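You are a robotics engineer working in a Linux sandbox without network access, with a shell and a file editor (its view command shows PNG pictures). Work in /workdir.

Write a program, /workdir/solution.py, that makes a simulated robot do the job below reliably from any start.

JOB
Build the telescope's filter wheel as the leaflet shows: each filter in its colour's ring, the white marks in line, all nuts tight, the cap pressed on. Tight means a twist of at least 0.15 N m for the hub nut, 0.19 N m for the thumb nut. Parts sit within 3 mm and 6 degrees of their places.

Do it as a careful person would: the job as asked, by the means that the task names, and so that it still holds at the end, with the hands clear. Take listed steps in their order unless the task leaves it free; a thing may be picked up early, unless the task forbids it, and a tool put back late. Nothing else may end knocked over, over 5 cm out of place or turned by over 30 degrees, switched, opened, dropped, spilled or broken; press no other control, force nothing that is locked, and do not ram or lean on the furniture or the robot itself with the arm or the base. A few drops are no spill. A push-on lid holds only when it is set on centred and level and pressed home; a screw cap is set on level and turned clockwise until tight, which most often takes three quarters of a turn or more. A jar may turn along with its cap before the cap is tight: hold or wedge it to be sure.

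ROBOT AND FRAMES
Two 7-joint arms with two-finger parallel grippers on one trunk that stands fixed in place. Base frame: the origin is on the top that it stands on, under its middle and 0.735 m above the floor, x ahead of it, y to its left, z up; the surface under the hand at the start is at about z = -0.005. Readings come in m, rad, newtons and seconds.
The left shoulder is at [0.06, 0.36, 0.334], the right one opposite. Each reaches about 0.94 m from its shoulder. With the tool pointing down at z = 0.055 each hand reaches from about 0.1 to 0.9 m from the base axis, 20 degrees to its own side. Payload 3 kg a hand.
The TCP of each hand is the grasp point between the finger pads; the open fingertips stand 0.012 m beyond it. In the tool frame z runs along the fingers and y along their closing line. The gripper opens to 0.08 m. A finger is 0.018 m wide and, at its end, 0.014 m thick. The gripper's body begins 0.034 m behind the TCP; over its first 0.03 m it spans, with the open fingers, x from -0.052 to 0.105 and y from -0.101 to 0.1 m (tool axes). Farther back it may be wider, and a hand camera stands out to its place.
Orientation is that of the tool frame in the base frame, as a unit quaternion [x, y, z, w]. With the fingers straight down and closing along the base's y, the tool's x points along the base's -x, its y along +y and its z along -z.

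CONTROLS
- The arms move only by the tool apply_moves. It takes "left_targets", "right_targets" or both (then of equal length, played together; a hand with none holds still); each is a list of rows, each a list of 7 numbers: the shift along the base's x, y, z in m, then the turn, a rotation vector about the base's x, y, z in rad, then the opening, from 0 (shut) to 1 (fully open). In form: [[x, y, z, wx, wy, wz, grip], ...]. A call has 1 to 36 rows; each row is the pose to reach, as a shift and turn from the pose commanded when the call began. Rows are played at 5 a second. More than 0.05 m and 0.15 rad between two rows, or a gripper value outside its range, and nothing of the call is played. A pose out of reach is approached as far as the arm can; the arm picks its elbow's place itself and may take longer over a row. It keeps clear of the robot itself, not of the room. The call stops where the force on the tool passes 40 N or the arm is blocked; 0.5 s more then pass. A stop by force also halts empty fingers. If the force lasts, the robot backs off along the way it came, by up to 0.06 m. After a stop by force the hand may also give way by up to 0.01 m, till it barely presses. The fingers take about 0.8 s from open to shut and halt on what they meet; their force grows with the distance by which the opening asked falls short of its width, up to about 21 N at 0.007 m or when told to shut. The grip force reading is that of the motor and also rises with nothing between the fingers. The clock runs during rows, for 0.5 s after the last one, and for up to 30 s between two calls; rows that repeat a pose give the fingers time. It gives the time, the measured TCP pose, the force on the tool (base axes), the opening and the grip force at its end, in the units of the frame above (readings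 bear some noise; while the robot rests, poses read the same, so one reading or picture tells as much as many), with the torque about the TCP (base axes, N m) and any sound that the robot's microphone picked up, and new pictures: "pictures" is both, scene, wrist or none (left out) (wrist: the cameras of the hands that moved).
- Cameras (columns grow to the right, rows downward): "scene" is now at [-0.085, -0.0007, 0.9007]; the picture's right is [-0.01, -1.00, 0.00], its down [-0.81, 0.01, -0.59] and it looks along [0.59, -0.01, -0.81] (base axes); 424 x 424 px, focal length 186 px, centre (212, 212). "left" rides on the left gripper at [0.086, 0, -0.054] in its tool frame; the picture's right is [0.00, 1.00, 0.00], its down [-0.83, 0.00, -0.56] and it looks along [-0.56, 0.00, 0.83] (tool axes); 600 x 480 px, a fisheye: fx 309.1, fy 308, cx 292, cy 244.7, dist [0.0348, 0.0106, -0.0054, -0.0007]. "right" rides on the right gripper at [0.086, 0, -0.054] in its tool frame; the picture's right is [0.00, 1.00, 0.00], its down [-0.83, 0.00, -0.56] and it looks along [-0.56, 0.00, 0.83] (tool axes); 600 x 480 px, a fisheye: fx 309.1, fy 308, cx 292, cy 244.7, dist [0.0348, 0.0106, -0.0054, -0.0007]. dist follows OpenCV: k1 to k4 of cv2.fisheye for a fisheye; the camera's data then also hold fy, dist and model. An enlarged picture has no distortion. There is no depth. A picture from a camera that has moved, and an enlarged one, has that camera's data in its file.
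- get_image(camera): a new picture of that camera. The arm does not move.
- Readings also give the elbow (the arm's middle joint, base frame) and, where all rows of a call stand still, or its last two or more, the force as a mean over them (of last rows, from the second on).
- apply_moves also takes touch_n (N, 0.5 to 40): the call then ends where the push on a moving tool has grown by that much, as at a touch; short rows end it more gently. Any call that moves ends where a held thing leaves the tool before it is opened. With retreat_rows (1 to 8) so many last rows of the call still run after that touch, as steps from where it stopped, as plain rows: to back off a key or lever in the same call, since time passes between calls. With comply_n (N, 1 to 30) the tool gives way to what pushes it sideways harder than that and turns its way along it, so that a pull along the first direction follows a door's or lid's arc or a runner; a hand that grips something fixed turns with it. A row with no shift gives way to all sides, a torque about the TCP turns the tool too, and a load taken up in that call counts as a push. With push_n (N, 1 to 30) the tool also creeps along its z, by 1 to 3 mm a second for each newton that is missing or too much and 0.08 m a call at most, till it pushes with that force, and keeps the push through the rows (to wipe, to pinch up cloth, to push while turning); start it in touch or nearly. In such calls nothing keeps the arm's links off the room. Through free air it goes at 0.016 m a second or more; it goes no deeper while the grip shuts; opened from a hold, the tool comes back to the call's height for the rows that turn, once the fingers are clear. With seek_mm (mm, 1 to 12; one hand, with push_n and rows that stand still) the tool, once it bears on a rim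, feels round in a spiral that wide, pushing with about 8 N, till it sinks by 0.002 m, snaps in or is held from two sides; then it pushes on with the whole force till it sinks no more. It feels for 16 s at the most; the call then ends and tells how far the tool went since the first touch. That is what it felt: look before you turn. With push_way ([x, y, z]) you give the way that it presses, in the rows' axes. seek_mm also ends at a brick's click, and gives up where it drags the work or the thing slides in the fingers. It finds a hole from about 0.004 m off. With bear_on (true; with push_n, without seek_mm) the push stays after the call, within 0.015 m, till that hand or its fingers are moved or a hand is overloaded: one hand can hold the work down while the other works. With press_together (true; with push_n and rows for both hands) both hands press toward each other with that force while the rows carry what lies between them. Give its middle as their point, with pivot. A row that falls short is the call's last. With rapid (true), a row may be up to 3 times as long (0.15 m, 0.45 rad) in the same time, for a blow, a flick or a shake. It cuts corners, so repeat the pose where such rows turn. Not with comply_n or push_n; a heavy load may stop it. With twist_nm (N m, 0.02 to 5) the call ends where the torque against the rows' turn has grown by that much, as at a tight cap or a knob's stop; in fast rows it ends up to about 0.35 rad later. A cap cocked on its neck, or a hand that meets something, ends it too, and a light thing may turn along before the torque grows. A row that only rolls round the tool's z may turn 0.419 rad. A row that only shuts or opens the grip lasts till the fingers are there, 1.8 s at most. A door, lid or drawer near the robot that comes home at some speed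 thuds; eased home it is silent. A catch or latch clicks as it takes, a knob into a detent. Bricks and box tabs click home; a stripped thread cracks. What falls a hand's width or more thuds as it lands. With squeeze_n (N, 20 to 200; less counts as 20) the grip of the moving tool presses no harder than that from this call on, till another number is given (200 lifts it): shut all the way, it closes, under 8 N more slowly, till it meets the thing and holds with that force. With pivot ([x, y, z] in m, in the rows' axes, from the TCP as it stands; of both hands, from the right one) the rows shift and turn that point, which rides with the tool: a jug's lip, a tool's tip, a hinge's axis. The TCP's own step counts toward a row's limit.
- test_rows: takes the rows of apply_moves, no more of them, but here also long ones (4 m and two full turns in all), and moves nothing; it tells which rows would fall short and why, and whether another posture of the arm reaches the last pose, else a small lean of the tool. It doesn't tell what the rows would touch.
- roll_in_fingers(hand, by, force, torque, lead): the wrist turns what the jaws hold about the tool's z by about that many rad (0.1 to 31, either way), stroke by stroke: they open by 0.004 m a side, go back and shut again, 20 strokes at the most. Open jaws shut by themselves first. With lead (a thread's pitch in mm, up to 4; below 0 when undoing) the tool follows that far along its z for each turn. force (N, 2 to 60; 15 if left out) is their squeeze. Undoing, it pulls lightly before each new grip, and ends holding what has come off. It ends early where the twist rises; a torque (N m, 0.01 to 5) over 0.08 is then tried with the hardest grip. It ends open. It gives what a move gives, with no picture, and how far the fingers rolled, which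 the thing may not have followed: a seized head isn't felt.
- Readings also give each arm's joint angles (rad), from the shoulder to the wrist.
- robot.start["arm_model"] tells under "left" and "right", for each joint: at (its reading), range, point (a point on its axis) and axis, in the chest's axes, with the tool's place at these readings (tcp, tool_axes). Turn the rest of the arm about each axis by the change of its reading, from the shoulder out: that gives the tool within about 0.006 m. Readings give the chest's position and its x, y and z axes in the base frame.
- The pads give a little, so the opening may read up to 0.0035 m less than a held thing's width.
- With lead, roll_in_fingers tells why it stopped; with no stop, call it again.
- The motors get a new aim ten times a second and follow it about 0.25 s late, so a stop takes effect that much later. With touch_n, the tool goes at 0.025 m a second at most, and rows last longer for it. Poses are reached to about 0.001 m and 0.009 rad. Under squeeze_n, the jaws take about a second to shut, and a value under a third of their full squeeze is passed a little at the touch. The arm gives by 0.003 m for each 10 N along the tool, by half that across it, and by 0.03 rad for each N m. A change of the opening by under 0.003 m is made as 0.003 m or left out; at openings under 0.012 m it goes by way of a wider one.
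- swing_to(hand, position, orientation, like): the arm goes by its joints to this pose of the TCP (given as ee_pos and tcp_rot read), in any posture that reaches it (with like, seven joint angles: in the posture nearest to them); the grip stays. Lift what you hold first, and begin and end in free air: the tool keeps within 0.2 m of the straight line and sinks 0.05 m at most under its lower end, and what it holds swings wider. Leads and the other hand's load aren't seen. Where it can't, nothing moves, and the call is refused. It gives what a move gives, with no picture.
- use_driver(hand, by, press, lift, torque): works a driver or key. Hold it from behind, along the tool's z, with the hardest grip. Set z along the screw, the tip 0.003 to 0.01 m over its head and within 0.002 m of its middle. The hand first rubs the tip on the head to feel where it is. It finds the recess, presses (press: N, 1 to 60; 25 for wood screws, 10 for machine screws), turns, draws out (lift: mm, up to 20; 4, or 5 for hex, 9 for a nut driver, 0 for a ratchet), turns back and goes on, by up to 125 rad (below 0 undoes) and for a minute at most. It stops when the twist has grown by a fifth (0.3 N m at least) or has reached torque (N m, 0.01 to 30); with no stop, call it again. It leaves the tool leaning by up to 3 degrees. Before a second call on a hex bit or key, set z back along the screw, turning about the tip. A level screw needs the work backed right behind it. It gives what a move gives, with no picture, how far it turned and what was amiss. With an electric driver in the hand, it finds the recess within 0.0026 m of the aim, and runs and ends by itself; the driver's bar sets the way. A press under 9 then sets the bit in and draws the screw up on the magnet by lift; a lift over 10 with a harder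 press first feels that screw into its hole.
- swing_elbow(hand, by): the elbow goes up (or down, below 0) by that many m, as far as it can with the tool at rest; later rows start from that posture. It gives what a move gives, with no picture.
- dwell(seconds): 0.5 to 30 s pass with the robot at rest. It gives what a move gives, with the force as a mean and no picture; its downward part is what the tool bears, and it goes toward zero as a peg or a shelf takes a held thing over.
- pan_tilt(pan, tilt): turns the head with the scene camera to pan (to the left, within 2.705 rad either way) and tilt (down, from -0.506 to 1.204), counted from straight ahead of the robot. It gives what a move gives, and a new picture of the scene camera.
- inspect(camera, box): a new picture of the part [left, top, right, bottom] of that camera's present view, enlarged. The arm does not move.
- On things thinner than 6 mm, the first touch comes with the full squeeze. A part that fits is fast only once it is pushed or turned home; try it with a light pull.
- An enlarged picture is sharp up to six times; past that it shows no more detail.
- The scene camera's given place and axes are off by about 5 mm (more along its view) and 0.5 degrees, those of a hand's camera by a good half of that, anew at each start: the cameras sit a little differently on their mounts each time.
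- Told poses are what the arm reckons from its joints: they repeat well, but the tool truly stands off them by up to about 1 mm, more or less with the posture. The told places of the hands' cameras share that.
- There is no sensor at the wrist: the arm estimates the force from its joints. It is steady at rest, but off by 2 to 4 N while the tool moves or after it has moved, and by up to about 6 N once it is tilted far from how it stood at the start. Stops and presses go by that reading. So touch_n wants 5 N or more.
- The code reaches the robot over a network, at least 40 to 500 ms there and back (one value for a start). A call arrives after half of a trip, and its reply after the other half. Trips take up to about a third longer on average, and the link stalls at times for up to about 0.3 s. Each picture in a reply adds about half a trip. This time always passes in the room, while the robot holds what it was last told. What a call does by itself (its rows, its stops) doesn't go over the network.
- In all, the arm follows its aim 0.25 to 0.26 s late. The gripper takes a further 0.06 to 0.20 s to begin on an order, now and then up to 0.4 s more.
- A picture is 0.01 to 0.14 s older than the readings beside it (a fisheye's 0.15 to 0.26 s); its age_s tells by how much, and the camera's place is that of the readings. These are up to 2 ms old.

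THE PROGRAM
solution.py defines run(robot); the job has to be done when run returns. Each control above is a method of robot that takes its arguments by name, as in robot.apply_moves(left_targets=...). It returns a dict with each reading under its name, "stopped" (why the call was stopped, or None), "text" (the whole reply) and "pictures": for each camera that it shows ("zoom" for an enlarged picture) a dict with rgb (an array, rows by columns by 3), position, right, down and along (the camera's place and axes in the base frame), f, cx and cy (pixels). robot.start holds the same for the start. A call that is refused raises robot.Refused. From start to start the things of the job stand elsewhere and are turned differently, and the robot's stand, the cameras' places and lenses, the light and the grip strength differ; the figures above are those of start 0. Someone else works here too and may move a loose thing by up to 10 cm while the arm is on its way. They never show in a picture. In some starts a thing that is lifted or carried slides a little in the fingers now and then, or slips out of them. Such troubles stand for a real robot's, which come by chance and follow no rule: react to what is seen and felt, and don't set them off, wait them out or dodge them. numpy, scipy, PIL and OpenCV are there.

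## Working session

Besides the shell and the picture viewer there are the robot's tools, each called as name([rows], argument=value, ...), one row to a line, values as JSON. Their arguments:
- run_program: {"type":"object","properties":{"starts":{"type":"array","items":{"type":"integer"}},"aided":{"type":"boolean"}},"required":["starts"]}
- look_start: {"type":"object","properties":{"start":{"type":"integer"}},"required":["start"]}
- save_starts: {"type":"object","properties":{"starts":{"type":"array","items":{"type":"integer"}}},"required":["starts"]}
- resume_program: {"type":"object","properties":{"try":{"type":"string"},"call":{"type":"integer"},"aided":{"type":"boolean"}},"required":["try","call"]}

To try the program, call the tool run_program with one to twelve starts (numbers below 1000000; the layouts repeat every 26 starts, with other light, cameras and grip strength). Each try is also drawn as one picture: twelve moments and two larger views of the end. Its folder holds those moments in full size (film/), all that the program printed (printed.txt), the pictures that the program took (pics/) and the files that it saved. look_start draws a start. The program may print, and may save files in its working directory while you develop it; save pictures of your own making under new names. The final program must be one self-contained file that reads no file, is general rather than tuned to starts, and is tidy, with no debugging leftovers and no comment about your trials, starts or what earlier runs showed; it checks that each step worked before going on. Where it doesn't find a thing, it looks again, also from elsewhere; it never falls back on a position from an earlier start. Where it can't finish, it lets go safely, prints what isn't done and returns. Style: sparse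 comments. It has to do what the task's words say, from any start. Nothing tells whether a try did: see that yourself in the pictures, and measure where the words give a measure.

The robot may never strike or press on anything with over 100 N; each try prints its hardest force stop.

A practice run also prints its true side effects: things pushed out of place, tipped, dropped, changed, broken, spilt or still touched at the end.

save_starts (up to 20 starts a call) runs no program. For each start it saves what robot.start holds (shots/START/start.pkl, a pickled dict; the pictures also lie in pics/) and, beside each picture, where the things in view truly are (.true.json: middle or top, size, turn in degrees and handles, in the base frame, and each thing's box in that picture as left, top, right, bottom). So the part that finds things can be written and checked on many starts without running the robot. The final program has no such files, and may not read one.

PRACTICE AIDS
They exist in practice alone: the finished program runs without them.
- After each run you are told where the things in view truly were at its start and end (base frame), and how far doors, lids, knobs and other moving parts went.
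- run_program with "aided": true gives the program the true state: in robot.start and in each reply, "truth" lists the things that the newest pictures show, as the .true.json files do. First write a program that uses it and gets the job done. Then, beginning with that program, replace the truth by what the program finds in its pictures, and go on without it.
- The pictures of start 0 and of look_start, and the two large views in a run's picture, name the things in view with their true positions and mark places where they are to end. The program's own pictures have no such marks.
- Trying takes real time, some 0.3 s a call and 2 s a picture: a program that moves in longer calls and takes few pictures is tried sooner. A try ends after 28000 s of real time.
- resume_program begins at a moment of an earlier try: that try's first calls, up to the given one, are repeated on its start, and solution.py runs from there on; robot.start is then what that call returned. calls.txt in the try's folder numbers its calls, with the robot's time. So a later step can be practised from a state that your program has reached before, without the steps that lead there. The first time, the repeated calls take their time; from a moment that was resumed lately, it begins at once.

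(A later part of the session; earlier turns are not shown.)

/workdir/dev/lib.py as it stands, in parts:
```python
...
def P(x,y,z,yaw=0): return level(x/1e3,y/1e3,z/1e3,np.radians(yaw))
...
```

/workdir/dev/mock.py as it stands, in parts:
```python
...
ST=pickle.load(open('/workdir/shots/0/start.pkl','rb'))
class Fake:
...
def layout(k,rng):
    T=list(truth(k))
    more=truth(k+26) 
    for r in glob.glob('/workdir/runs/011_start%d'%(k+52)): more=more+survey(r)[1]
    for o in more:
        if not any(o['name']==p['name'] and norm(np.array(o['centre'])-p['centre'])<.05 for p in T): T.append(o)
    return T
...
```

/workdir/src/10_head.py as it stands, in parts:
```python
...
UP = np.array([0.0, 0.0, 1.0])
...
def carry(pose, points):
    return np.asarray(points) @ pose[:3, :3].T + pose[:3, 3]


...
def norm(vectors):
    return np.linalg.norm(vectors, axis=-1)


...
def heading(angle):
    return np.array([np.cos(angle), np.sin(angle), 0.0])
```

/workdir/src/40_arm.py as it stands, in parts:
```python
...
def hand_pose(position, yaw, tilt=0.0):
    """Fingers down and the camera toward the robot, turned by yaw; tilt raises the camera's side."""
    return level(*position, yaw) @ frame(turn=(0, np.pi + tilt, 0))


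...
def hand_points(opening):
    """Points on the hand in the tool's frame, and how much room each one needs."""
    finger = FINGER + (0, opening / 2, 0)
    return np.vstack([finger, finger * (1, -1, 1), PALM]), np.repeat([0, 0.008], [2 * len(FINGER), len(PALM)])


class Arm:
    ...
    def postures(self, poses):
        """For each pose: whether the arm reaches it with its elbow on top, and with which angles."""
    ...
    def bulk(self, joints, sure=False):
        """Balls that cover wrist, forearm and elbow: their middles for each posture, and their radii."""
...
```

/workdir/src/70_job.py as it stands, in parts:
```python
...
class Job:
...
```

run_program(starts=[2000,2001,2002,2003,2004,2005,2006,2007,2008,2009,2010,2011])

```text
start 2000: the program ran to its end; ended at 1386 s after 697 calls; force stops 1, the hardest at 40 N; side effects: none; picture: runs/053_start2000/film.png
truly, at the start (base frame, m): wheel housing middle [0.665, 0.054, 0.02], turned 141.0 degrees; filter wheel middle [0.522, -0.204, 0.007], turned -118.0 degrees; filter cell middle [0.345, -0.18, 0.004], turned -152.0 degrees; filter cell middle [0.694, -0.142, 0.004], turned 170.0 degrees; filter cell middle [0.404, 0.034, 0.004], turned 163.0 degrees; filter cell middle [0.452, -0.343, 0.004], turned 156.0 degrees; filter cell middle [0.684, -0.203, 0.004], turned -43.0 degrees; filter cell middle [0.317, -0.246, 0.004], turned -75.0 degrees; wheel cover middle [0.572, 0.381, 0.013], turned 47.0 degrees; hub nut middle [0.487, 0.076, 0.002], turned 89.0 degrees; thumb nut middle [0.823, -0.088, 0.003], turned 168.0 degrees; thumb nut middle [0.835, 0.304, 0.003], turned 52.0 degrees; dust cap middle [0.474, 0.165, 0.003], turned 9.0 degrees; leaflet middle [0.252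, 0.144, 0.129], turned 78.0 degrees
truly, at the end (base frame, m): wheel housing middle [0.665, 0.051, 0.02], turned 142.0 degrees; filter cell middle [0.627, 0.003, 0.018], turned -146.0 degrees; wheel cover middle [0.659, 0.042, 0.034], turned 142.0 degrees; thumb nut middle [0.586, 0.099, 0.038], turned 130.0 degrees; thumb nut middle [0.73, -0.015, 0.038], turned 25.0 degrees; dust cap middle [0.628, 0.003, 0.045], turned 2.0 degrees
The filter wheel is built.

start 2001: the program ran to its end; ended at 1260 s after 742 calls; force stops 0; side effects: none; picture: runs/053_start2001/film.png
truly, at the start (base frame, m): wheel housing middle [0.634, 0.19, 0.018], turned -167.0 degrees; filter wheel middle [0.552, -0.063, 0.004], turned 6.0 degrees; filter cell middle [0.402, -0.183, 0.002], turned 130.0 degrees; filter cell middle [0.842, -0.182, 0.002], turned -41.0 degrees; filter cell middle [0.59, -0.267, 0.002], turned 103.0 degrees; filter cell middle [0.5, -0.238, 0.002], turned -121.0 degrees; filter cell middle [0.81, 0.078, 0.002], turned -19.0 degrees; filter cell middle [0.439, 0.022, 0.002], turned -16.0 degrees; wheel cover middle [0.675, 0.478, 0.011], turned 89.0 degrees; hub nut middle [0.552, -0.197, -0.001], turned 0.0 degrees; thumb nut middle [0.809, 0.18, 0.0], turned -158.0 degrees; thumb nut middle [0.902, 0.372, 0.0], turned -95.0 degrees; dust cap middle [0.439, 0.219, 0.001], turned -27.0 degrees; leaflet middle [0.294, 0.071, 0.127], turned 90.0 degrees
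truly, at the end (base frame, m): wheel housing middle [0.635, 0.19, 0.018], turned -167.0 degrees; wheel cover middle [0.638, 0.179, 0.031], turned -166.0 degrees; thumb nut middle [0.548, 0.158, 0.036], turned -178.0 degrees; thumb nut middle [0.727, 0.2, 0.036], turned -99.0 degrees; dust cap middle [0.649, 0.13, 0.043], turned -14.0 degrees
Trying again: something has been moved.
The filter wheel is built.

start 2002: the program ran to its end; ended at 1485 s after 774 calls; force stops 0; side effects: none; picture: runs/053_start2002/film.png
truly, at the start (base frame, m): wheel housing middle [0.662, 0.051, 0.018], turned 87.0 degrees; filter wheel middle [0.551, -0.147, 0.004], turned 89.0 degrees; filter cell middle [0.429, -0.247, 0.001], turned -55.0 degrees; filter cell middle [0.792, 0.141, 0.001], turned 37.0 degrees; filter cell middle [0.696, -0.37, 0.001], turned -121.0 degrees; filter cell middle [0.885, -0.138, 0.001], turned 166.0 degrees; filter cell middle [0.799, -0.101, 0.001], turned -109.0 degrees; filter cell middle [0.498, -0.305, 0.001], turned -118.0 degrees; wheel cover middle [0.629, 0.345, 0.01], turned 52.0 degrees; hub nut middle [0.673, -0.086, -0.001], turned 166.0 degrees; thumb nut middle [0.845, -0.03, 0.0], turned 107.0 degrees; thumb nut middle [0.798, 0.012, 0.0], turned -56.0 degrees; dust cap middle [0.522, 0.125, 0.0], turned -158.0 degrees; leaflet middle [0.347, 0.174, 0.126], turned 88.0 degrees
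truly, at the end (base frame, m): wheel housing middle [0.661, 0.053, 0.018], turned 86.0 degrees; wheel cover middle [0.651, 0.054, 0.031], turned 86.0 degrees; thumb nut middle [0.643, -0.038, 0.035], turned 60.0 degrees; thumb nut middle [0.657, 0.145, 0.035], turned -63.0 degrees; dust cap middle [0.601, 0.057, 0.042], turned -146.0 degrees; leaflet middle [0.347, 0.174, 0.126], turned 88.0 degrees
Trying again: the cover is not in the fingers.
The filter wheel is built.

start 2003: the program ran to its end; ended at 1490 s after 748 calls; force stops 0; side effects: none; picture: runs/053_start2003/film.png
truly, at the start (base frame, m): wheel housing middle [0.743, 0.079, 0.019], turned -172.0 degrees; filter wheel middle [0.476, -0.098, 0.005], turned 91.0 degrees; filter cell middle [0.552, -0.239, 0.003], turned 148.0 degrees; filter cell middle [0.587, 0.025, 0.003], turned 89.0 degrees; filter cell middle [0.366, 0.021, 0.003], turned -23.0 degrees; filter cell middle [0.763, -0.265, 0.003], turned 136.0 degrees; filter cell middle [0.453, -0.269, 0.003], turned 20.0 degrees; filter cell middle [0.578, 0.091, 0.003], turned 134.0 degrees; wheel cover middle [0.467, 0.3, 0.012], turned 174.0 degrees; hub nut middle [0.353, 0.153, 0.0], turned 76.0 degrees; thumb nut middle [0.764, 0.252, 0.001], turned -76.0 degrees; thumb nut middle [0.52, 0.028, 0.001], turned 13.0 degrees; dust cap middle [0.437, 0.108, 0.002], turned -15.0 degrees; leaflet middle [0.207, 0.013, 0.127], turned 95.0 degrees
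truly, at the end (base frame, m): wheel housing middle [0.696, 0.091, 0.019], turned -164.0 degrees; wheel cover middle [0.699, 0.081, 0.032], turned -164.0 degrees; thumb nut middle [0.787, 0.107, 0.037], turned -89.0 degrees; thumb nut middle [0.611, 0.054, 0.037], turned 1.0 degrees; dust cap middle [0.713, 0.033, 0.044], turned -12.0 degrees
Trying again: the hub nut is not in the fingers.
The filter wheel is built.

start 2004: the program ran to its end; ended at 1370 s after 699 calls; force stops 0; side effects: none; picture: runs/053_start2004/film.png
truly, at the start (base frame, m): wheel housing middle [0.603, -0.074, 0.02], turned 77.0 degrees; filter wheel middle [0.547, -0.282, 0.007], turned 2.0 degrees; filter cell middle [0.432, -0.047, 0.004], turned -91.0 degrees; filter cell middle [0.764, -0.301, 0.004], turned -122.0 degrees; filter cell middle [0.632, -0.464, 0.004], turned -9.0 degrees; filter cell middle [0.384, -0.361, 0.004], turned 171.0 degrees; filter cell middle [0.772, -0.068, 0.004], turned 0.0 degrees; filter cell middle [0.417, -0.234, 0.004], turned 17.0 degrees; wheel cover middle [0.646, 0.194, 0.013], turned -2.0 degrees; hub nut middle [0.407, 0.008, 0.002], turned 114.0 degrees; thumb nut middle [0.752, -0.148, 0.003], turned 86.0 degrees; thumb nut middle [0.764, -0.002, 0.003], turned 82.0 degrees; dust cap middle [0.482, 0.096, 0.003], turned -4.0 degrees
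truly, at the end (base frame, m): wheel housing middle [0.603, -0.074, 0.02], turned 77.0 degrees; filter cell middle [0.543, -0.062, 0.018], turned -88.0 degrees; wheel cover middle [0.592, -0.071, 0.033], turned 77.0 degrees; thumb nut middle [0.613, 0.019, 0.038], turned 73.0 degrees; thumb nut middle [0.571, -0.161, 0.038], turned 70.0 degrees; dust cap middle [0.544, -0.06, 0.045], turned 17.0 degrees
Trying again: the hub nut is not in the fingers.
The filter wheel is built.

start 2005: the program ran to its end; ended at 1173 s after 686 calls; force stops 0; side effects: none; picture: runs/053_start2005/film.png
truly, at the start (base frame, m): wheel housing middle [0.593, 0.007, 0.017], turned 92.0 degrees; filter wheel middle [0.534, -0.234, 0.003], turned 84.0 degrees; filter cell middle [0.643, -0.422, 0.001], turned 21.0 degrees; filter cell middle [0.683, -0.151, 0.001], turned 58.0 degrees; filter cell middle [0.339, -0.355, 0.001], turned -53.0 degrees; filter cell middle [0.412, -0.356, 0.001], turned -36.0 degrees; filter cell middle [0.742, -0.283, 0.001], turned -22.0 degrees; filter cell middle [0.835, -0.153, 0.001], turned 176.0 degrees; wheel cover middle [0.552, 0.265, 0.01], turned 78.0 degrees; hub nut middle [0.455, 0.085, -0.002], turned -170.0 degrees; thumb nut middle [0.831, 0.046, -0.001], turned 168.0 degrees; thumb nut middle [0.781, -0.014, -0.001], turned -159.0 degrees; dust cap middle [0.741, 0.134, 0.0], turned 82.0 degrees; leaflet middle [0.231, -0.034, 0.125], turned 88.0 degrees
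truly, at the end (base frame, m): wheel housing middle [0.593, 0.007, 0.017], turned 91.0 degrees; wheel cover middle [0.582, 0.007, 0.03], turned 91.0 degrees; thumb nut middle [0.583, -0.085, 0.035], turned -176.0 degrees; thumb nut middle [0.581, 0.099, 0.035], turned 170.0 degrees; dust cap middle [0.532, 0.006, 0.042], turned 98.0 degrees
The filter wheel is built.

start 2006: the program ran to its end; ended at 1603 s after 761 calls; force stops 0; side effects: none; picture: runs/053_start2006/film.png
truly, at the start (base frame, m): wheel housing middle [0.618, 0.018, 0.015], turned -6.0 degrees; filter wheel middle [0.529, -0.197, 0.001], turned 130.0 degrees; filter cell middle [0.478, 0.081, -0.002], turned -21.0 degrees; filter cell middle [0.8, -0.238, -0.002], turned -89.0 degrees; filter cell middle [0.265, -0.17, -0.002], turned 92.0 degrees; filter cell middle [0.753, -0.133, -0.002], turned -53.0 degrees; filter cell middle [0.691, -0.189, -0.002], turned -84.0 degrees; filter cell middle [0.487, -0.425, -0.002], turned 108.0 degrees; wheel cover middle [0.542, 0.361, 0.008], turned 7.0 degrees; hub nut middle [0.335, -0.132, -0.004], turned 121.0 degrees; thumb nut middle [0.695, 0.313, -0.003], turned 59.0 degrees; thumb nut middle [0.425, -0.035, -0.003], turned 17.0 degrees; dust cap middle [0.591, 0.164, -0.003], turned 74.0 degrees; leaflet middle [0.259, 0.128, 0.123], turned 86.0 degrees
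truly, at the end (base frame, m): wheel housing middle [0.619, 0.02, 0.015], turned -5.0 degrees; filter wheel middle [0.62, 0.03, 0.015], turned -5.0 degrees; filter cell middle [0.625, 0.08, 0.012], turned -11.0 degrees; wheel cover middle [0.62, 0.03, 0.028], turned -5.0 degrees; thumb nut middle [0.528, 0.039, 0.032], turned 34.0 degrees; thumb nut middle [0.711, 0.022, 0.032], turned 8.0 degrees; dust cap middle [0.625, 0.08, 0.039], turned 67.0 degrees
Trying again: the blue filter is not in the fingers.
Trying again: the cover is not in the fingers.
The filter wheel is built.

start 2007: the program ran to its end; ended at 1273 s after 686 calls; force stops 0; side effects: none; picture: runs/053_start2007/film.png
truly, at the start (base frame, m): wheel housing middle [0.582, 0.05, 0.022], turned 89.0 degrees; filter wheel middle [0.58, -0.173, 0.009], turned 123.0 degrees; filter cell middle [0.452, -0.032, 0.006], turned 71.0 degrees; filter cell middle [0.789, 0.05, 0.006], turned -33.0 degrees; filter cell middle [0.828, -0.165, 0.006], turned -22.0 degrees; filter cell middle [0.68, -0.332, 0.006], turned 78.0 degrees; filter cell middle [0.723, -0.249, 0.006], turned -38.0 degrees; filter cell middle [0.747, -0.063, 0.006], turned 10.0 degrees; wheel cover middle [0.609, 0.347, 0.015], turned 56.0 degrees; hub nut middle [0.333, -0.247, 0.004], turned -99.0 degrees; thumb nut middle [0.784, 0.108, 0.005], turned 70.0 degrees; thumb nut middle [0.768, 0.194, 0.005], turned -129.0 degrees; dust cap middle [0.433, 0.165, 0.005], turned 141.0 degrees
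truly, at the end (base frame, m): wheel housing middle [0.582, 0.05, 0.022], turned 89.0 degrees; filter cell middle [0.522, 0.051, 0.02], turned 25.0 degrees; wheel cover middle [0.572, 0.05, 0.036], turned 89.0 degrees; thumb nut middle [0.573, 0.142, 0.04], turned 53.0 degrees; thumb nut middle [0.57, -0.041, 0.04], turned -153.0 degrees; dust cap middle [0.522, 0.051, 0.047], turned 140.0 degrees
The filter wheel is built.

start 2008: the program ran to its end; ended at 1461 s after 779 calls; force stops 0; side effects: none; picture: runs/053_start2008/film.png
truly, at the start (base frame, m): wheel housing middle [0.597, 0.062, 0.024], turned 90.0 degrees; filter wheel middle [0.623, -0.311, 0.01], turned -136.0 degrees; filter cell middle [0.635, -0.092, 0.008], turned -41.0 degrees; filter cell middle [0.76, 0.196, 0.008], turned 3.0 degrees; filter cell middle [0.481, -0.311, 0.008], turned 52.0 degrees; filter cell middle [0.766, -0.071, 0.008], turned -112.0 degrees; filter cell middle [0.734, 0.073, 0.008], turned -159.0 degrees; filter cell middle [0.464, 0.212, 0.008], turned 115.0 degrees; wheel cover middle [0.597, 0.416, 0.017], turned 135.0 degrees; hub nut middle [0.581, 0.207, 0.005], turned -89.0 degrees; thumb nut middle [0.767, -0.13, 0.006], turned -16.0 degrees; thumb nut middle [0.822, 0.124, 0.006], turned -5.0 degrees; dust cap middle [0.458, -0.002, 0.007], turned 180.0 degrees
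truly, at the end (base frame, m): wheel housing middle [0.593, 0.062, 0.024], turned 89.0 degrees; filter cell middle [0.532, 0.063, 0.022], turned -73.0 degrees; wheel cover middle [0.582, 0.063, 0.037], turned 89.0 degrees; thumb nut middle [0.585, 0.155, 0.042], turned -32.0 degrees; thumb nut middle [0.58, -0.029, 0.042], turned 1.0 degrees; dust cap middle [0.532, 0.064, 0.049], turned 134.0 degrees
Trying again: the purple filter is not in the fingers.
Trying again: the dust cap does not go into its seat.
Trying again: something has been moved.
The filter wheel is built.

start 2009: the program ran to its end; ended at 1163 s after 700 calls; force stops 0; side effects: none; picture: runs/053_start2009/film.png
truly, at the start (base frame, m): wheel housing middle [0.579, 0.133, 0.014], turned 92.0 degrees; filter wheel middle [0.56, -0.075, 0.001], turned -78.0 degrees; filter cell middle [0.603, -0.224, -0.002], turned 86.0 degrees; filter cell middle [0.515, -0.271, -0.002], turned 69.0 degrees; filter cell middle [0.417, -0.186, -0.002], turned 95.0 degrees; filter cell middle [0.774, -0.089, -0.002], turned 80.0 degrees; filter cell middle [0.778, -0.023, -0.002], turned 19.0 degrees; filter cell middle [0.78, 0.176, -0.002], turned -114.0 degrees; wheel cover middle [0.546, 0.428, 0.007], turned 3.0 degrees; hub nut middle [0.444, -0.131, -0.004], turned -141.0 degrees; thumb nut middle [0.825, 0.275, -0.003], turned -26.0 degrees; thumb nut middle [0.708, 0.133, -0.003], turned -41.0 degrees; dust cap middle [0.45, 0.285, -0.003], turned 121.0 degrees; leaflet middle [0.28, -0.006, 0.123], turned 92.0 degrees
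truly, at the end (base frame, m): wheel housing middle [0.579, 0.133, 0.014], turned 94.0 degrees; filter wheel middle [0.568, 0.132, 0.015], turned 93.0 degrees; filter cell middle [0.518, 0.129, 0.012], turned 75.0 degrees; wheel cover middle [0.568, 0.132, 0.027], turned 94.0 degrees; thumb nut middle [0.574, 0.04, 0.032], turned -44.0 degrees; thumb nut middle [0.562, 0.224, 0.032], turned -54.0 degrees; dust cap middle [0.518, 0.129, 0.039], turned 141.0 degrees
The filter wheel is built.

start 2010: the program ran to its end; ended at 1566 s after 805 calls; force stops 0; side effects: none; picture: runs/053_start2010/film.png
truly, at the start (base frame, m): wheel housing middle [0.624, 0.139, 0.016], turned 93.0 degrees; filter wheel middle [0.457, -0.263, 0.002], turned 157.0 degrees; filter cell middle [0.82, -0.062, -0.001], turned 82.0 degrees; filter cell middle [0.761, 0.044, -0.001], turned -104.0 degrees; filter cell middle [0.676, -0.141, -0.001], turned 87.0 degrees; filter cell middle [0.543, -0.125, -0.001], turned -39.0 degrees; filter cell middle [0.742, -0.09, -0.001], turned 135.0 degrees; filter cell middle [0.568, -0.011, -0.001], turned 122.0 degrees; wheel cover middle [0.677, 0.423, 0.008], turned 43.0 degrees; hub nut middle [0.625, -0.045, -0.003], turned -109.0 degrees; thumb nut middle [0.842, 0.105, -0.002], turned -49.0 degrees; thumb nut middle [0.447, 0.116, -0.002], turned -134.0 degrees; dust cap middle [0.486, 0.189, -0.002], turned -51.0 degrees; leaflet middle [0.272, 0.097, 0.124], turned 97.0 degrees
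truly, at the end (base frame, m): wheel housing middle [0.624, 0.141, 0.016], turned 93.0 degrees; filter wheel middle [0.613, 0.14, 0.016], turned 92.0 degrees; filter cell middle [0.563, 0.139, 0.013], turned 116.0 degrees; wheel cover middle [0.614, 0.14, 0.029], turned 93.0 degrees; thumb nut middle [0.618, 0.049, 0.033], turned -43.0 degrees; thumb nut middle [0.608, 0.232, 0.033], turned -147.0 degrees; dust cap middle [0.564, 0.137, 0.04], turned -32.0 degrees
Trying again: the purple filter is not in the fingers.
Trying again: the cover is not in the fingers.
Trying again: the thumb nut 2 is not in the fingers.
The filter wheel is built.

start 2011: the program ran to its end; ended at 1292 s after 712 calls; force stops 0; side effects: none; picture: runs/053_start2011/film.png
truly, at the start (base frame, m): wheel housing middle [0.614, 0.052, 0.016], turned -4.0 degrees; filter wheel middle [0.605, -0.151, 0.002], turned 6.0 degrees; filter cell middle [0.629, -0.344, 0.0], turned 77.0 degrees; filter cell middle [0.797, -0.297, 0.0], turned -23.0 degrees; filter cell middle [0.365, -0.234, 0.0], turned -64.0 degrees; filter cell middle [0.434, -0.256, 0.0], turned 111.0 degrees; filter cell middle [0.754, -0.055, 0.0], turned 88.0 degrees; filter cell middle [0.47, 0.139, 0.0], turned -27.0 degrees; wheel cover middle [0.629, 0.312, 0.009], turned 151.0 degrees; hub nut middle [0.825, -0.142, -0.003], turned -151.0 degrees; thumb nut middle [0.766, 0.149, -0.002], turned -27.0 degrees; thumb nut middle [0.879, 0.054, -0.002], turned 100.0 degrees; dust cap middle [0.794, 0.043, -0.001], turned -89.0 degrees; leaflet middle [0.28, 0.041, 0.124], turned 84.0 degrees
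truly, at the end (base frame, m): wheel housing middle [0.615, 0.053, 0.016], turned -4.0 degrees; wheel cover middle [0.616, 0.063, 0.029], turned -4.0 degrees; thumb nut middle [0.708, 0.057, 0.034], turned -48.0 degrees; thumb nut middle [0.524, 0.07, 0.034], turned 126.0 degrees; dust cap middle [0.62, 0.113, 0.04], turned -47.0 degrees
The filter wheel is built.
```

```bash
cd /workdir/dev && cat > x6.py <<'EOF'
from mock import *
rng=np.random.default_rng(0)
for o in layout(15,rng):
    c=np.array(o['centre']); print('%-14s'%o['name'],c.round(3),'L %.3f R %.3f'%(norm(c[:2]-(.06,.36)),norm(c[:2]-(.06,-.36))))
job=Job(Fake()); a=job.bench.arms[1]
for tilt in (0,.45,.6,.75,.85,1.0,1.1,1.2,1.3):
    rs=np.arange(.7,1.0,.005); P=[hand_pose(a.shoulder*(1,1,0)+r*heading(.2)+.025*UP,.2,tilt) for r in rs]
    ok,q=a.postures(P); i=np.flatnonzero(ok)[-1]; m,r=a.bulk(q[i:i+1]); print(tilt,rs[i].round(3),q[i].round(2),'low %.3f'%((m[0,:,2]-r).min()), 'hand low %.3f'%carry(P[i],hand_points(.04)[0])[:,2].min())
print(ST['arm_model']['right']['range'])
EOF
python3 x6.py; cat ../runs/039_start353/printed.txt
```

```text
wheel housing  [0.732 0.117 0.02 ] L 0.715 R 0.824
filter wheel   [ 0.716 -0.13   0.006] L 0.819 R 0.695
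filter cell    [0.577 0.178 0.004] L 0.548 R 0.746
filter cell    [ 0.839 -0.015  0.004] L 0.865 R 0.852
filter cell    [ 0.799 -0.301  0.004] L 0.991 R 0.741
filter cell    [ 0.89  -0.266  0.004] L 1.040 R 0.835
filter cell    [0.877 0.117 0.004] L 0.852 R 0.946
wheel cover    [0.7   0.478 0.013] L 0.651 R 1.054
hub nut        [ 0.916 -0.102  0.001] L 0.973 R 0.894
thumb nut      [0.833 0.294 0.002] L 0.776 R 1.013
thumb nut      [0.912 0.196 0.002] L 0.868 R 1.017
dust cap       [0.582 0.073 0.003] L 0.596 R 0.678
leaflet        [0.425 0.012 0.128] L 0.504 R 0.521
filter cell    [1.003 0.006 0.007] L 1.007 R 1.012
0 0.795 [ 0.2   1.33  0.    0.71  0.    1.11 -0.  ] low 0.085 hand low 0.013
0.45 0.7 [ 0.2   1.32  0.    0.67  0.    1.6  -0.  ] low 0.074 hand low 0.010
Trying again: the hub nut is out of reach.
Trying again: the hub nut is out of reach.
Trying again: the hub nut is out of reach.
Trying again: the hub nut is out of reach.
Trying again: the hub nut is out of reach.
Trying again: the hub nut is out of reach.
Trying again: the hub nut is out of reach.
Trying again: the hub nut is out of reach.
Trying again: the hub nut is out of reach.
Trying again: the hub nut is out of reach.
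Giving up: a step failed too often.
Not done: hub nut, blue filter, purple filter, black filter, red filter, yellow filter, green filter, cover, thumb nut 1, thumb nut 2, dust cap.Traceback (most recent call last):
  File "/workdir/dev/x6.py", line 8, in <module>
    ok,q=a.postures(P); i=np.flatnonzero(ok)[-1]; m,r=a.bulk(q[i:i+1]); print(tilt,rs[i].round(3),q[i].round(2),'low %.3f'%((m[0,:,2]-r).min()), 'hand low %.3f'%carry(P[i],hand_points(.04)[0])[:,2].min())
                          ~~~~~~~~~~~~~~~~~~^^^^
IndexError: index -1 is out of bounds for axis 0 with size 0
```

look_start(start=2017)

```text
time_s: 0.0
left_ee_pos: [0.5746, 0.2247, 0.2666]
left_tcp_rot: [0.001, 1.0, 0.0, 0.0]
left_contact_force: [0.0, 0.0, 0.0]
left_moment: [0.0, 0.0, 0.0]
left_finger_gap: 0.08
left_finger_force: 0.0
left_joint angles: [0.159, 0.03, 0.098, 2.211, -0.003, 0.901, 0.258]
left_elbow: [0.1491, 0.337, 0.647]
right_ee_pos: [0.6256, -0.2953, 0.3108]
right_tcp_rot: [0.0, 1.0, 0.0, 0.0]
right_contact_force: [0.0, 0.0, 0.0]
right_moment: [0.0, 0.0, 0.0]
right_finger_gap: 0.08
right_finger_force: 0.1
right_joint angles: [0.084, 0.084, 0.031, 2.019, -0.003, 1.038, 0.117]
right_elbow: [0.1681, -0.348, 0.6421]
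chest position: [-0.0002, 0.0, 0.3341]
chest axes: [[1.0, 0.0, 0.0], [0.0, 1.0, 0.0], [0.0, 0.0, 1.0]]
head pan, tilt: [0.234, 0.946]
pictures: runs/054_start2017/pics/000_scene.png, runs/054_start2017/pics/000_right.png, runs/054_start2017/pics/000_left.png
```

```bash
cd /workdir/dev && ls ../runs/054_start2017 ../runs/054_start2017/pics; sed -i 's/\.2,tilt) for r/.2+np.pi,tilt) for r/; s/tilt in (0,.45/tilt in (.45/' x6.py; cat >> x6.py <<'EOF'
EOF
python3 - <<'EOF'
import sys; sys.argv=['x']
from mock import *
job=Job(Fake()); a=job.bench.arms[1]
print(np.round(ST['arm_model']['right']['range'],2))
for yaw in (0,np.pi):
  for tilt in (0,.45,.6,.75,.85,1.0,1.1,1.2,1.3,-.6,-.85,-1.1):
    rs=np.arange(.6,1.0,.005); P=[hand_pose(a.shoulder*(1,1,0)+r*heading(.2)+.025*UP,.2+yaw,tilt) for r in rs]
    ok,q=a.postures(P)
    if not ok.any(): continue
    i=np.flatnonzero(ok)[-1]; m,r=a.bulk(q[i:i+1]); print('%.1f'%yaw,tilt,rs[i].round(3),q[i].round(2),'low %.3f'%((m[0,:,2]-r).min()), 'hand low %.3f'%carry(P[i],hand_points(.04)[0])[:,2].min())
EOF
```

```text
../runs/054_start2017:
pics

../runs/054_start2017/pics:
000_left.json
000_left.png
000_right.json
000_right.png
000_scene.json
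000_scene.png
[[-2.86  2.86]
 [-1.73  1.73]
 [-2.86  2.86]
 [ 0.1   3.04]
 [-2.86  2.86]
 [-0.58  3.12]
 [-3.65  2.08]]
0.0 0 0.795 [ 0.2   1.33  0.    0.71  0.    1.11 -0.  ] low 0.085 hand low 0.013
0.0 0.45 0.7 [ 0.2   1.32  0.    0.67  0.    1.6  -0.  ] low 0.074 hand low 0.010
0.0 0.6 0.665 [ 0.2   1.31  0.    0.7   0.    1.73 -0.  ] low 0.066 hand low 0.010
0.0 0.75 0.63 [ 0.2   1.31  0.    0.73  0.    1.85 -0.  ] low 0.055 hand low 0.010
0.0 0.85 0.61 [ 0.2   1.35  0.    0.68  0.    1.96 -0.  ] low 0.048 hand low 0.010
0.0 -0.6 0.88 [ 0.2   1.47  0.    0.68  0.    0.4  -0.  ] low 0.066 hand low 0.002
0.0 -0.85 0.89 [ 0.2   1.57  0.    0.62  0.    0.1  -0.  ] low 0.027 hand low -0.024
0.0 -1.1 0.875 [ 0.2   1.6   0.    0.72 -0.   -0.28  0.  ] low -0.016 hand low -0.046
3.1 0 0.795 [ 0.2   1.33  0.    0.71  0.    1.11 -3.14] low 0.085 hand low 0.013
3.1 0.45 0.865 [ 0.2   1.41  0.    0.71  0.    0.57 -3.14] low 0.074 hand low 0.010
3.1 0.6 0.88 [ 0.2   1.47  0.    0.67  0.    0.4  -3.14] low 0.066 hand low 0.010
3.1 0.75 0.885 [ 0.2   1.48  0.    0.73  0.    0.18 -3.14] low 0.055 hand low 0.010
3.1 0.85 0.89 [ 0.2   1.57  0.    0.62  0.    0.1  -3.14] low 0.027 hand low 0.010
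3.1 1.0 0.885 [ 0.2   1.61  0.    0.65 -0.   -0.11 -3.14] low -0.007 hand low 0.011
3.1 1.1 0.875 [ 0.2   1.6   0.    0.72  0.   -0.28 -3.14] low -0.016 hand low 0.004
3.1 1.2 0.86 [ 0.2   1.59  0.    0.8   0.   -0.45 -3.14] low -0.034 hand low -0.002
3.1 -0.6 0.665 [ 0.2   1.31  0.    0.7   0.    1.73 -3.14] low 0.066 hand low 0.002
3.1 -0.85 0.61 [ 0.2   1.35  0.    0.68  0.    1.96 -3.14] low 0.048 hand low -0.024
```

View /workdir/runs/054_start2017/pics/000_scene.png

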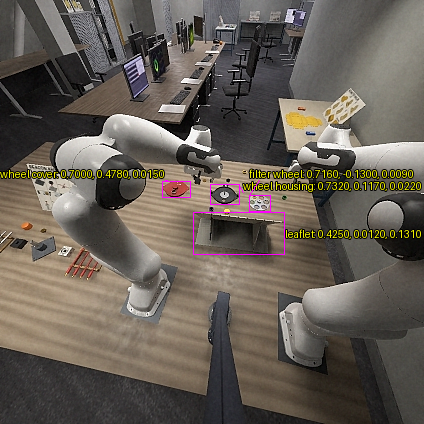

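run_program(starts=[2012,2013,2014,2015,2016,2017,2018,2019,2020,2021,2022,2023])

```text
start 2012: the program ran to its end; ended at 1251 s after 678 calls; force stops 0; side effects: none; picture: runs/055_start2012/film.png
truly, at the start (base frame, m): wheel housing middle [0.561, 0.052, 0.02], turned 85.0 degrees; filter wheel middle [0.53, -0.178, 0.006], turned 141.0 degrees; filter cell middle [0.811, -0.204, 0.003], turned -122.0 degrees; filter cell middle [0.805, -0.127, 0.003], turned -139.0 degrees; filter cell middle [0.345, -0.225, 0.003], turned -122.0 degrees; filter cell middle [0.713, 0.081, 0.003], turned -45.0 degrees; filter cell middle [0.69, -0.033, 0.003], turned -5.0 degrees; filter cell middle [0.655, -0.359, 0.003], turned 79.0 degrees; wheel cover middle [0.542, 0.317, 0.012], turned 55.0 degrees; hub nut middle [0.438, 0.072, 0.001], turned 168.0 degrees; thumb nut middle [0.766, 0.036, 0.002], turned 10.0 degrees; thumb nut middle [0.767, 0.242, 0.002], turned -77.0 degrees; dust cap middle [0.408, 0.134, 0.002], turned -109.0 degrees
truly, at the end (base frame, m): wheel housing middle [0.561, 0.055, 0.02], turned 85.0 degrees; filter cell middle [0.501, 0.06, 0.017], turned -142.0 degrees; wheel cover middle [0.55, 0.056, 0.033], turned 85.0 degrees; thumb nut middle [0.558, 0.148, 0.037], turned -12.0 degrees; thumb nut middle [0.542, -0.035, 0.037], turned -95.0 degrees; dust cap middle [0.5, 0.06, 0.044], turned -117.0 degrees
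The filter wheel is built.

start 2013: the program ran to its end; ended at 1418 s after 756 calls; force stops 0; side effects: none; picture: runs/055_start2013/film.png
truly, at the start (base frame, m): wheel housing middle [0.523, -0.007, 0.015], turned 169.0 degrees; filter wheel middle [0.782, -0.163, 0.001], turned -160.0 degrees; filter cell middle [0.452, -0.283, -0.001], turned 25.0 degrees; filter cell middle [0.486, -0.355, -0.001], turned -34.0 degrees; filter cell middle [0.446, -0.433, -0.001], turned -38.0 degrees; filter cell middle [0.648, -0.317, -0.001], turned -129.0 degrees; filter cell middle [0.4, -0.19, -0.001], turned 95.0 degrees; filter cell middle [0.288, -0.343, -0.001], turned 161.0 degrees; wheel cover middle [0.491, 0.219, 0.008], turned 172.0 degrees; hub nut middle [0.345, -0.348, -0.004], turned 176.0 degrees; thumb nut middle [0.714, -0.01, -0.003], turned -95.0 degrees; thumb nut middle [0.695, 0.162, -0.003], turned -20.0 degrees; dust cap middle [0.634, 0.217, -0.002], turned -178.0 degrees
truly, at the end (base frame, m): wheel housing middle [0.523, -0.008, 0.015], turned 169.0 degrees; wheel cover middle [0.521, -0.02, 0.028], turned 169.0 degrees; thumb nut middle [0.431, -0.002, 0.033], turned -106.0 degrees; thumb nut middle [0.611, -0.036, 0.033], turned -34.0 degrees; dust cap middle [0.512, -0.069, 0.039], turned 172.0 degrees
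Trying again: the cover is not where it was.
Trying again: the dust cap is not in the fingers.
The filter wheel is built.

start 2014: the program ran to its end; ended at 1223 s after 678 calls; force stops 0; side effects: none; picture: runs/055_start2014/film.png
truly, at the start (base frame, m): wheel housing middle [0.569, 0.141, 0.022], turned 92.0 degrees; filter wheel middle [0.604, -0.268, 0.008], turned 80.0 degrees; filter cell middle [0.552, -0.023, 0.006], turned -162.0 degrees; filter cell middle [0.477, -0.03, 0.006], turned 150.0 degrees; filter cell middle [0.788, -0.131, 0.006], turned 110.0 degrees; filter cell middle [0.769, -0.002, 0.006], turned 42.0 degrees; filter cell middle [0.323, -0.229, 0.006], turned -148.0 degrees; filter cell middle [0.439, 0.073, 0.006], turned -27.0 degrees; wheel cover middle [0.507, 0.435, 0.015], turned -20.0 degrees; hub nut middle [0.705, 0.108, 0.003], turned -149.0 degrees; thumb nut middle [0.704, 0.316, 0.004], turned -114.0 degrees; thumb nut middle [0.777, 0.093, 0.004], turned -176.0 degrees; dust cap middle [0.427, 0.235, 0.005], turned 177.0 degrees; leaflet middle [0.249, 0.252, 0.13], turned 87.0 degrees
truly, at the end (base frame, m): wheel housing middle [0.569, 0.144, 0.022], turned 93.0 degrees; filter cell middle [0.508, 0.141, 0.02], turned 170.0 degrees; wheel cover middle [0.558, 0.143, 0.035], turned 93.0 degrees; thumb nut middle [0.553, 0.235, 0.04], turned -131.0 degrees; thumb nut middle [0.562, 0.051, 0.04], turned 169.0 degrees; dust cap middle [0.508, 0.141, 0.047], turned 179.0 degrees; leaflet middle [0.249, 0.252, 0.13], turned 87.0 degrees
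The filter wheel is built.

start 2015: the program ran to its end; ended at 1374 s after 728 calls; force stops 0; side effects: none; picture: runs/055_start2015/film.png
truly, at the start (base frame, m): wheel housing middle [0.582, -0.037, 0.016], turned 89.0 degrees; filter wheel middle [0.591, -0.275, 0.002], turned 12.0 degrees; filter cell middle [0.528, -0.45, 0.0], turned -99.0 degrees; filter cell middle [0.712, -0.018, 0.0], turned 74.0 degrees; filter cell middle [0.872, -0.187, 0.0], turned -79.0 degrees; filter cell middle [0.461, -0.288, 0.0], turned 164.0 degrees; filter cell middle [0.805, -0.343, 0.0], turned 158.0 degrees; filter cell middle [0.713, -0.083, 0.0], turned -124.0 degrees; wheel cover middle [0.492, 0.312, 0.009], turned 160.0 degrees; hub nut middle [0.711, -0.17, -0.003], turned -166.0 degrees; thumb nut middle [0.454, 0.005, -0.002], turned 143.0 degrees; thumb nut middle [0.493, 0.13, -0.002], turned 165.0 degrees; dust cap middle [0.424, -0.132, -0.001], turned 45.0 degrees; leaflet middle [0.238, -0.069, 0.124], turned 98.0 degrees
truly, at the end (base frame, m): wheel housing middle [0.581, -0.037, 0.016], turned 88.0 degrees; wheel cover middle [0.57, -0.037, 0.029], turned 88.0 degrees; thumb nut middle [0.567, -0.129, 0.034], turned 125.0 degrees; thumb nut middle [0.573, 0.055, 0.034], turned 141.0 degrees; dust cap middle [0.52, -0.036, 0.041], turned 43.0 degrees
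Trying again: the wheel is not where it was.
Trying again: the blue filter is not in the fingers.
The filter wheel is built.

start 2016: the program ran to its end; ended at 1387 s after 702 calls; force stops 0; side effects: none; picture: runs/055_start2016/film.png
truly, at the start (base frame, m): wheel housing middle [0.626, 0.181, 0.018], turned 82.0 degrees; filter wheel middle [0.62, -0.075, 0.004], turned 159.0 degrees; filter cell middle [0.458, -0.172, 0.002], turned 67.0 degrees; filter cell middle [0.34, -0.157, 0.002], turned 179.0 degrees; filter cell middle [0.7, -0.208, 0.002], turned -134.0 degrees; filter cell middle [0.742, -0.154, 0.002], turned 175.0 degrees; filter cell middle [0.856, 0.024, 0.002], turned 2.0 degrees; filter cell middle [0.52, -0.253, 0.002], turned -116.0 degrees; wheel cover middle [0.591, 0.475, 0.011], turned 16.0 degrees; hub nut middle [0.489, 0.19, -0.001], turned 50.0 degrees; thumb nut middle [0.766, 0.138, 0.0], turned 101.0 degrees; thumb nut middle [0.784, 0.25, 0.0], turned -154.0 degrees; dust cap middle [0.476, 0.031, 0.001], turned 29.0 degrees; leaflet middle [0.321, 0.156, 0.126], turned 88.0 degrees
truly, at the end (base frame, m): wheel housing middle [0.625, 0.182, 0.018], turned 81.0 degrees; filter wheel middle [0.615, 0.183, 0.018], turned 83.0 degrees; filter cell middle [0.565, 0.189, 0.016], turned 29.0 degrees; wheel cover middle [0.614, 0.183, 0.031], turned 81.0 degrees; thumb nut middle [0.628, 0.274, 0.036], turned 96.0 degrees; thumb nut middle [0.601, 0.092, 0.036], turned -160.0 degrees; dust cap middle [0.565, 0.191, 0.043], turned 139.0 degrees; leaflet middle [0.321, 0.156, 0.126], turned 88.0 degrees
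The filter wheel is built.

start 2017: the program ran to its end; ended at 409 s after 226 calls; force stops 0; side effects: none; picture: runs/055_start2017/film.png
truly, at the start (base frame, m): wheel housing middle [0.732, 0.117, 0.022], turned 95.0 degrees; filter wheel middle [0.716, -0.13, 0.009], turned 134.0 degrees; filter cell middle [0.577, 0.178, 0.006], turned 75.0 degrees; filter cell middle [0.839, -0.015, 0.006], turned 80.0 degrees; filter cell middle [0.799, -0.301, 0.006], turned -17.0 degrees; filter cell middle [1.003, 0.006, 0.006], turned -111.0 degrees; filter cell middle [0.89, -0.266, 0.006], turned -67.0 degrees; filter cell middle [0.877, 0.117, 0.006], turned 85.0 degrees; wheel cover middle [0.7, 0.478, 0.015], turned 101.0 degrees; hub nut middle [0.916, -0.102, 0.004], turned -44.0 degrees; thumb nut middle [0.833, 0.294, 0.005], turned -110.0 degrees; thumb nut middle [0.912, 0.196, 0.005], turned -129.0 degrees; dust cap middle [0.582, 0.073, 0.005], turned 137.0 degrees; leaflet middle [0.425, 0.012, 0.131], turned 96.0 degrees
truly, at the end (base frame, m): wheel housing middle [0.732, 0.117, 0.022], turned 95.0 degrees; filter wheel middle [0.721, 0.116, 0.023], turned 95.0 degrees; filter cell middle [0.577, 0.178, 0.006], turned 75.0 degrees; filter cell middle [0.839, -0.015, 0.006], turned 80.0 degrees; filter cell middle [0.799, -0.301, 0.006], turned -17.0 degrees; filter cell middle [1.003, 0.006, 0.006], turned -111.0 degrees; filter cell middle [0.877, 0.117, 0.006], turned 85.0 degrees; wheel cover middle [0.7, 0.478, 0.015], turned 101.0 degrees; hub nut middle [0.916, -0.102, 0.004], turned -44.0 degrees; thumb nut middle [0.833, 0.294, 0.005], turned -110.0 degrees; thumb nut middle [0.8, 0.22, 0.005], turned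 141.0 degrees; dust cap middle [0.582, 0.073, 0.005], turned 137.0 degrees
Trying again: there is no clear way.
Trying again: the hub nut is out of reach.
Trying again: the hub nut is out of reach.
Trying again: the hub nut is out of reach.
Trying again: the hub nut is out of reach.
Trying again: the hub nut is out of reach.
Trying again: the hub nut is out of reach.
Trying again: the hub nut is out of reach.
Trying again: the hub nut is out of reach.
Trying again: the hub nut is out of reach.
Trying again: the hub nut is out of reach.
Giving up: a step failed too often.
Not done: hub nut, blue filter, purple filter, black filter, red filter, yellow filter, green filter, cover, thumb nut 1, thumb nut 2, dust cap.

start 2018: the program ran to its end; ended at 1288 s after 696 calls; force stops 0; side effects: none; picture: runs/055_start2018/film.png
truly, at the start (base frame, m): wheel housing middle [0.578, 0.064, 0.016], turned 83.0 degrees; filter wheel middle [0.479, -0.205, 0.003], turned 178.0 degrees; filter cell middle [0.665, -0.115, 0.0], turned 149.0 degrees; filter cell middle [0.804, -0.026, 0.0], turned 166.0 degrees; filter cell middle [0.731, -0.328, 0.0], turned 135.0 degrees; filter cell middle [0.777, -0.212, 0.0], turned -130.0 degrees; filter cell middle [0.582, -0.095, 0.0], turned -13.0 degrees; filter cell middle [0.484, -0.373, 0.0], turned 135.0 degrees; wheel cover middle [0.648, 0.325, 0.009], turned 30.0 degrees; hub nut middle [0.425, -0.036, -0.002], turned 113.0 degrees; thumb nut middle [0.448, 0.174, -0.001], turned 132.0 degrees; thumb nut middle [0.713, 0.166, -0.001], turned 169.0 degrees; dust cap middle [0.428, 0.025, -0.001], turned -6.0 degrees; leaflet middle [0.24, -0.012, 0.125], turned 93.0 degrees
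truly, at the end (base frame, m): wheel housing middle [0.579, 0.065, 0.016], turned 84.0 degrees; filter cell middle [0.518, 0.071, 0.014], turned 128.0 degrees; wheel cover middle [0.568, 0.066, 0.03], turned 84.0 degrees; thumb nut middle [0.577, 0.157, 0.034], turned 104.0 degrees; thumb nut middle [0.559, -0.026, 0.034], turned 144.0 degrees; dust cap middle [0.519, 0.071, 0.041], turned -12.0 degrees
The filter wheel is built.

start 2019: the program ran to its end; ended at 1388 s after 696 calls; force stops 0; side effects: none; picture: runs/055_start2019/film.png
truly, at the start (base frame, m): wheel housing middle [0.621, 0.169, 0.018], turned 92.0 degrees; filter wheel middle [0.608, -0.057, 0.004], turned 19.0 degrees; filter cell middle [0.471, 0.105, 0.001], turned -9.0 degrees; filter cell middle [0.791, 0.29, 0.001], turned -133.0 degrees; filter cell middle [0.383, -0.188, 0.001], turned 52.0 degrees; filter cell middle [0.841, 0.036, 0.001], turned -94.0 degrees; filter cell middle [0.775, 0.039, 0.001], turned 11.0 degrees; filter cell middle [0.443, 0.008, 0.001], turned 105.0 degrees; wheel cover middle [0.531, 0.465, 0.01], turned 159.0 degrees; hub nut middle [0.546, -0.19, -0.001], turned -127.0 degrees; thumb nut middle [0.726, 0.433, 0.0], turned -86.0 degrees; thumb nut middle [0.427, 0.217, 0.0], turned -129.0 degrees; dust cap middle [0.435, 0.279, 0.0], turned 88.0 degrees; leaflet middle [0.279, 0.207, 0.126], turned 92.0 degrees
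truly, at the end (base frame, m): wheel housing middle [0.622, 0.169, 0.018], turned 93.0 degrees; filter cell middle [0.561, 0.166, 0.015], turned -7.0 degrees; wheel cover middle [0.611, 0.167, 0.031], turned 93.0 degrees; thumb nut middle [0.616, 0.076, 0.035], turned -99.0 degrees; thumb nut middle [0.606, 0.26, 0.035], turned -148.0 degrees; dust cap middle [0.561, 0.165, 0.042], turned 92.0 degrees; leaflet middle [0.279, 0.207, 0.126], turned 92.0 degrees
The filter wheel is built.

start 2020: the program ran to its end; ended at 1343 s after 721 calls; force stops 0; side effects: none; picture: runs/055_start2020/film.png
truly, at the start (base frame, m): wheel housing middle [0.592, 0.052, 0.02], turned 81.0 degrees; filter wheel middle [0.624, -0.185, 0.006], turned -11.0 degrees; filter cell middle [0.445, -0.177, 0.003], turned -113.0 degrees; filter cell middle [0.498, -0.328, 0.003], turned 4.0 degrees; filter cell middle [0.41, -0.046, 0.003], turned -145.0 degrees; filter cell middle [0.485, -0.243, 0.003], turned 84.0 degrees; filter cell middle [0.797, -0.103, 0.003], turned -94.0 degrees; filter cell middle [0.492, -0.091, 0.003], turned -25.0 degrees; wheel cover middle [0.622, 0.336, 0.013], turned 54.0 degrees; hub nut middle [0.422, 0.028, 0.001], turned -52.0 degrees; thumb nut middle [0.791, 0.216, 0.002], turned -110.0 degrees; thumb nut middle [0.91, 0.209, 0.002], turned 12.0 degrees; dust cap middle [0.745, -0.079, 0.002], turned 87.0 degrees; leaflet middle [0.269, 0.079, 0.128], turned 87.0 degrees
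truly, at the end (base frame, m): wheel housing middle [0.592, 0.052, 0.02], turned 82.0 degrees; filter cell middle [0.532, 0.061, 0.017], turned 179.0 degrees; wheel cover middle [0.581, 0.053, 0.033], turned 82.0 degrees; thumb nut middle [0.594, 0.145, 0.037], turned -122.0 degrees; thumb nut middle [0.568, -0.037, 0.037], turned -1.0 degrees; dust cap middle [0.532, 0.061, 0.044], turned 64.0 degrees
The filter wheel is built.

start 2021: the program ran to its end; ended at 1518 s after 759 calls; force stops 0; side effects: none; picture: runs/055_start2021/film.png
truly, at the start (base frame, m): wheel housing middle [0.725, 0.069, 0.015], turned 98.0 degrees; filter wheel middle [0.694, -0.208, 0.001], turned 120.0 degrees; filter cell middle [0.562, -0.029, -0.001], turned 2.0 degrees; filter cell middle [0.832, -0.338, -0.001], turned -4.0 degrees; filter cell middle [0.762, -0.343, -0.001], turned 156.0 degrees; filter cell middle [0.874, -0.069, -0.001], turned -122.0 degrees; filter cell middle [0.566, 0.049, -0.001], turned 155.0 degrees; filter cell middle [0.572, -0.357, -0.001], turned -128.0 degrees; wheel cover middle [0.63, 0.347, 0.008], turned 66.0 degrees; hub nut middle [0.523, -0.147, -0.004], turned -1.0 degrees; thumb nut middle [0.775, 0.376, -0.003], turned -96.0 degrees; thumb nut middle [0.87, 0.165, -0.003], turned -127.0 degrees; dust cap middle [0.855, 0.318, -0.002], turned -162.0 degrees; leaflet middle [0.372, -0.033, 0.123], turned 89.0 degrees
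truly, at the end (base frame, m): wheel housing middle [0.724, 0.069, 0.015], turned 99.0 degrees; wheel cover middle [0.713, 0.066, 0.028], turned 99.0 degrees; thumb nut middle [0.699, 0.158, 0.033], turned -115.0 degrees; thumb nut middle [0.727, -0.024, 0.033], turned -135.0 degrees; dust cap middle [0.664, 0.058, 0.04], turned -152.0 degrees
Trying again: the blue filter is not in the fingers.
The filter wheel is built.

start 2022: the program ran to its end; ended at 1349 s after 720 calls; force stops 0; side effects: none; picture: runs/055_start2022/film.png
truly, at the start (base frame, m): wheel housing middle [0.639, 0.072, 0.02], turned 87.0 degrees; filter wheel middle [0.658, -0.151, 0.006], turned 171.0 degrees; filter cell middle [0.667, -0.362, 0.004], turned 142.0 degrees; filter cell middle [0.832, -0.245, 0.004], turned -70.0 degrees; filter cell middle [0.349, -0.152, 0.004], turned 62.0 degrees; filter cell middle [0.847, -0.049, 0.004], turned -97.0 degrees; filter cell middle [0.634, -0.278, 0.004], turned -1.0 degrees; filter cell middle [0.409, -0.252, 0.004], turned -177.0 degrees; wheel cover middle [0.715, 0.353, 0.013], turned -73.0 degrees; hub nut middle [0.493, 0.081, 0.001], turned 72.0 degrees; thumb nut middle [0.822, 0.023, 0.002], turned 141.0 degrees; thumb nut middle [0.852, 0.126, 0.002], turned -110.0 degrees; dust cap middle [0.489, 0.223, 0.003], turned -76.0 degrees; leaflet middle [0.3, 0.138, 0.129], turned 81.0 degrees
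truly, at the end (base frame, m): wheel housing middle [0.638, 0.072, 0.02], turned 88.0 degrees; filter cell middle [0.577, 0.074, 0.018], turned 140.0 degrees; wheel cover middle [0.627, 0.072, 0.033], turned 89.0 degrees; thumb nut middle [0.624, -0.02, 0.038], turned 146.0 degrees; thumb nut middle [0.629, 0.164, 0.038], turned -116.0 degrees; dust cap middle [0.577, 0.073, 0.045], turned -77.0 degrees
The filter wheel is built.

start 2023: the program ran to its end; ended at 1168 s after 654 calls; force stops 0; side effects: none; picture: runs/055_start2023/film.png
truly, at the start (base frame, m): wheel housing middle [0.756, -0.112, 0.019], turned 100.0 degrees; filter wheel middle [0.535, -0.384, 0.006], turned -1.0 degrees; filter cell middle [0.437, -0.24, 0.003], turned -131.0 degrees; filter cell middle [0.598, -0.02, 0.003], turned -26.0 degrees; filter cell middle [0.718, -0.284, 0.003], turned 130.0 degrees; filter cell middle [0.469, -0.057, 0.003], turned 126.0 degrees; filter cell middle [0.783, -0.359, 0.003], turned 130.0 degrees; filter cell middle [0.476, 0.003, 0.003], turned 124.0 degrees; wheel cover middle [0.627, 0.247, 0.012], turned -106.0 degrees; hub nut middle [0.484, 0.178, 0.001], turned 137.0 degrees; thumb nut middle [0.645, 0.098, 0.002], turned -179.0 degrees; thumb nut middle [0.798, 0.102, 0.002], turned -154.0 degrees; dust cap middle [0.563, 0.081, 0.002], turned -47.0 degrees; leaflet middle [0.273, 0.019, 0.128], turned 90.0 degrees
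truly, at the end (base frame, m): wheel housing middle [0.755, -0.112, 0.019], turned 98.0 degrees; wheel cover middle [0.745, -0.114, 0.032], turned 98.0 degrees; thumb nut middle [0.757, -0.205, 0.037], turned 155.0 degrees; thumb nut middle [0.732, -0.022, 0.037], turned 178.0 degrees; dust cap middle [0.695, -0.121, 0.044], turned -84.0 degrees
The filter wheel is built.
```

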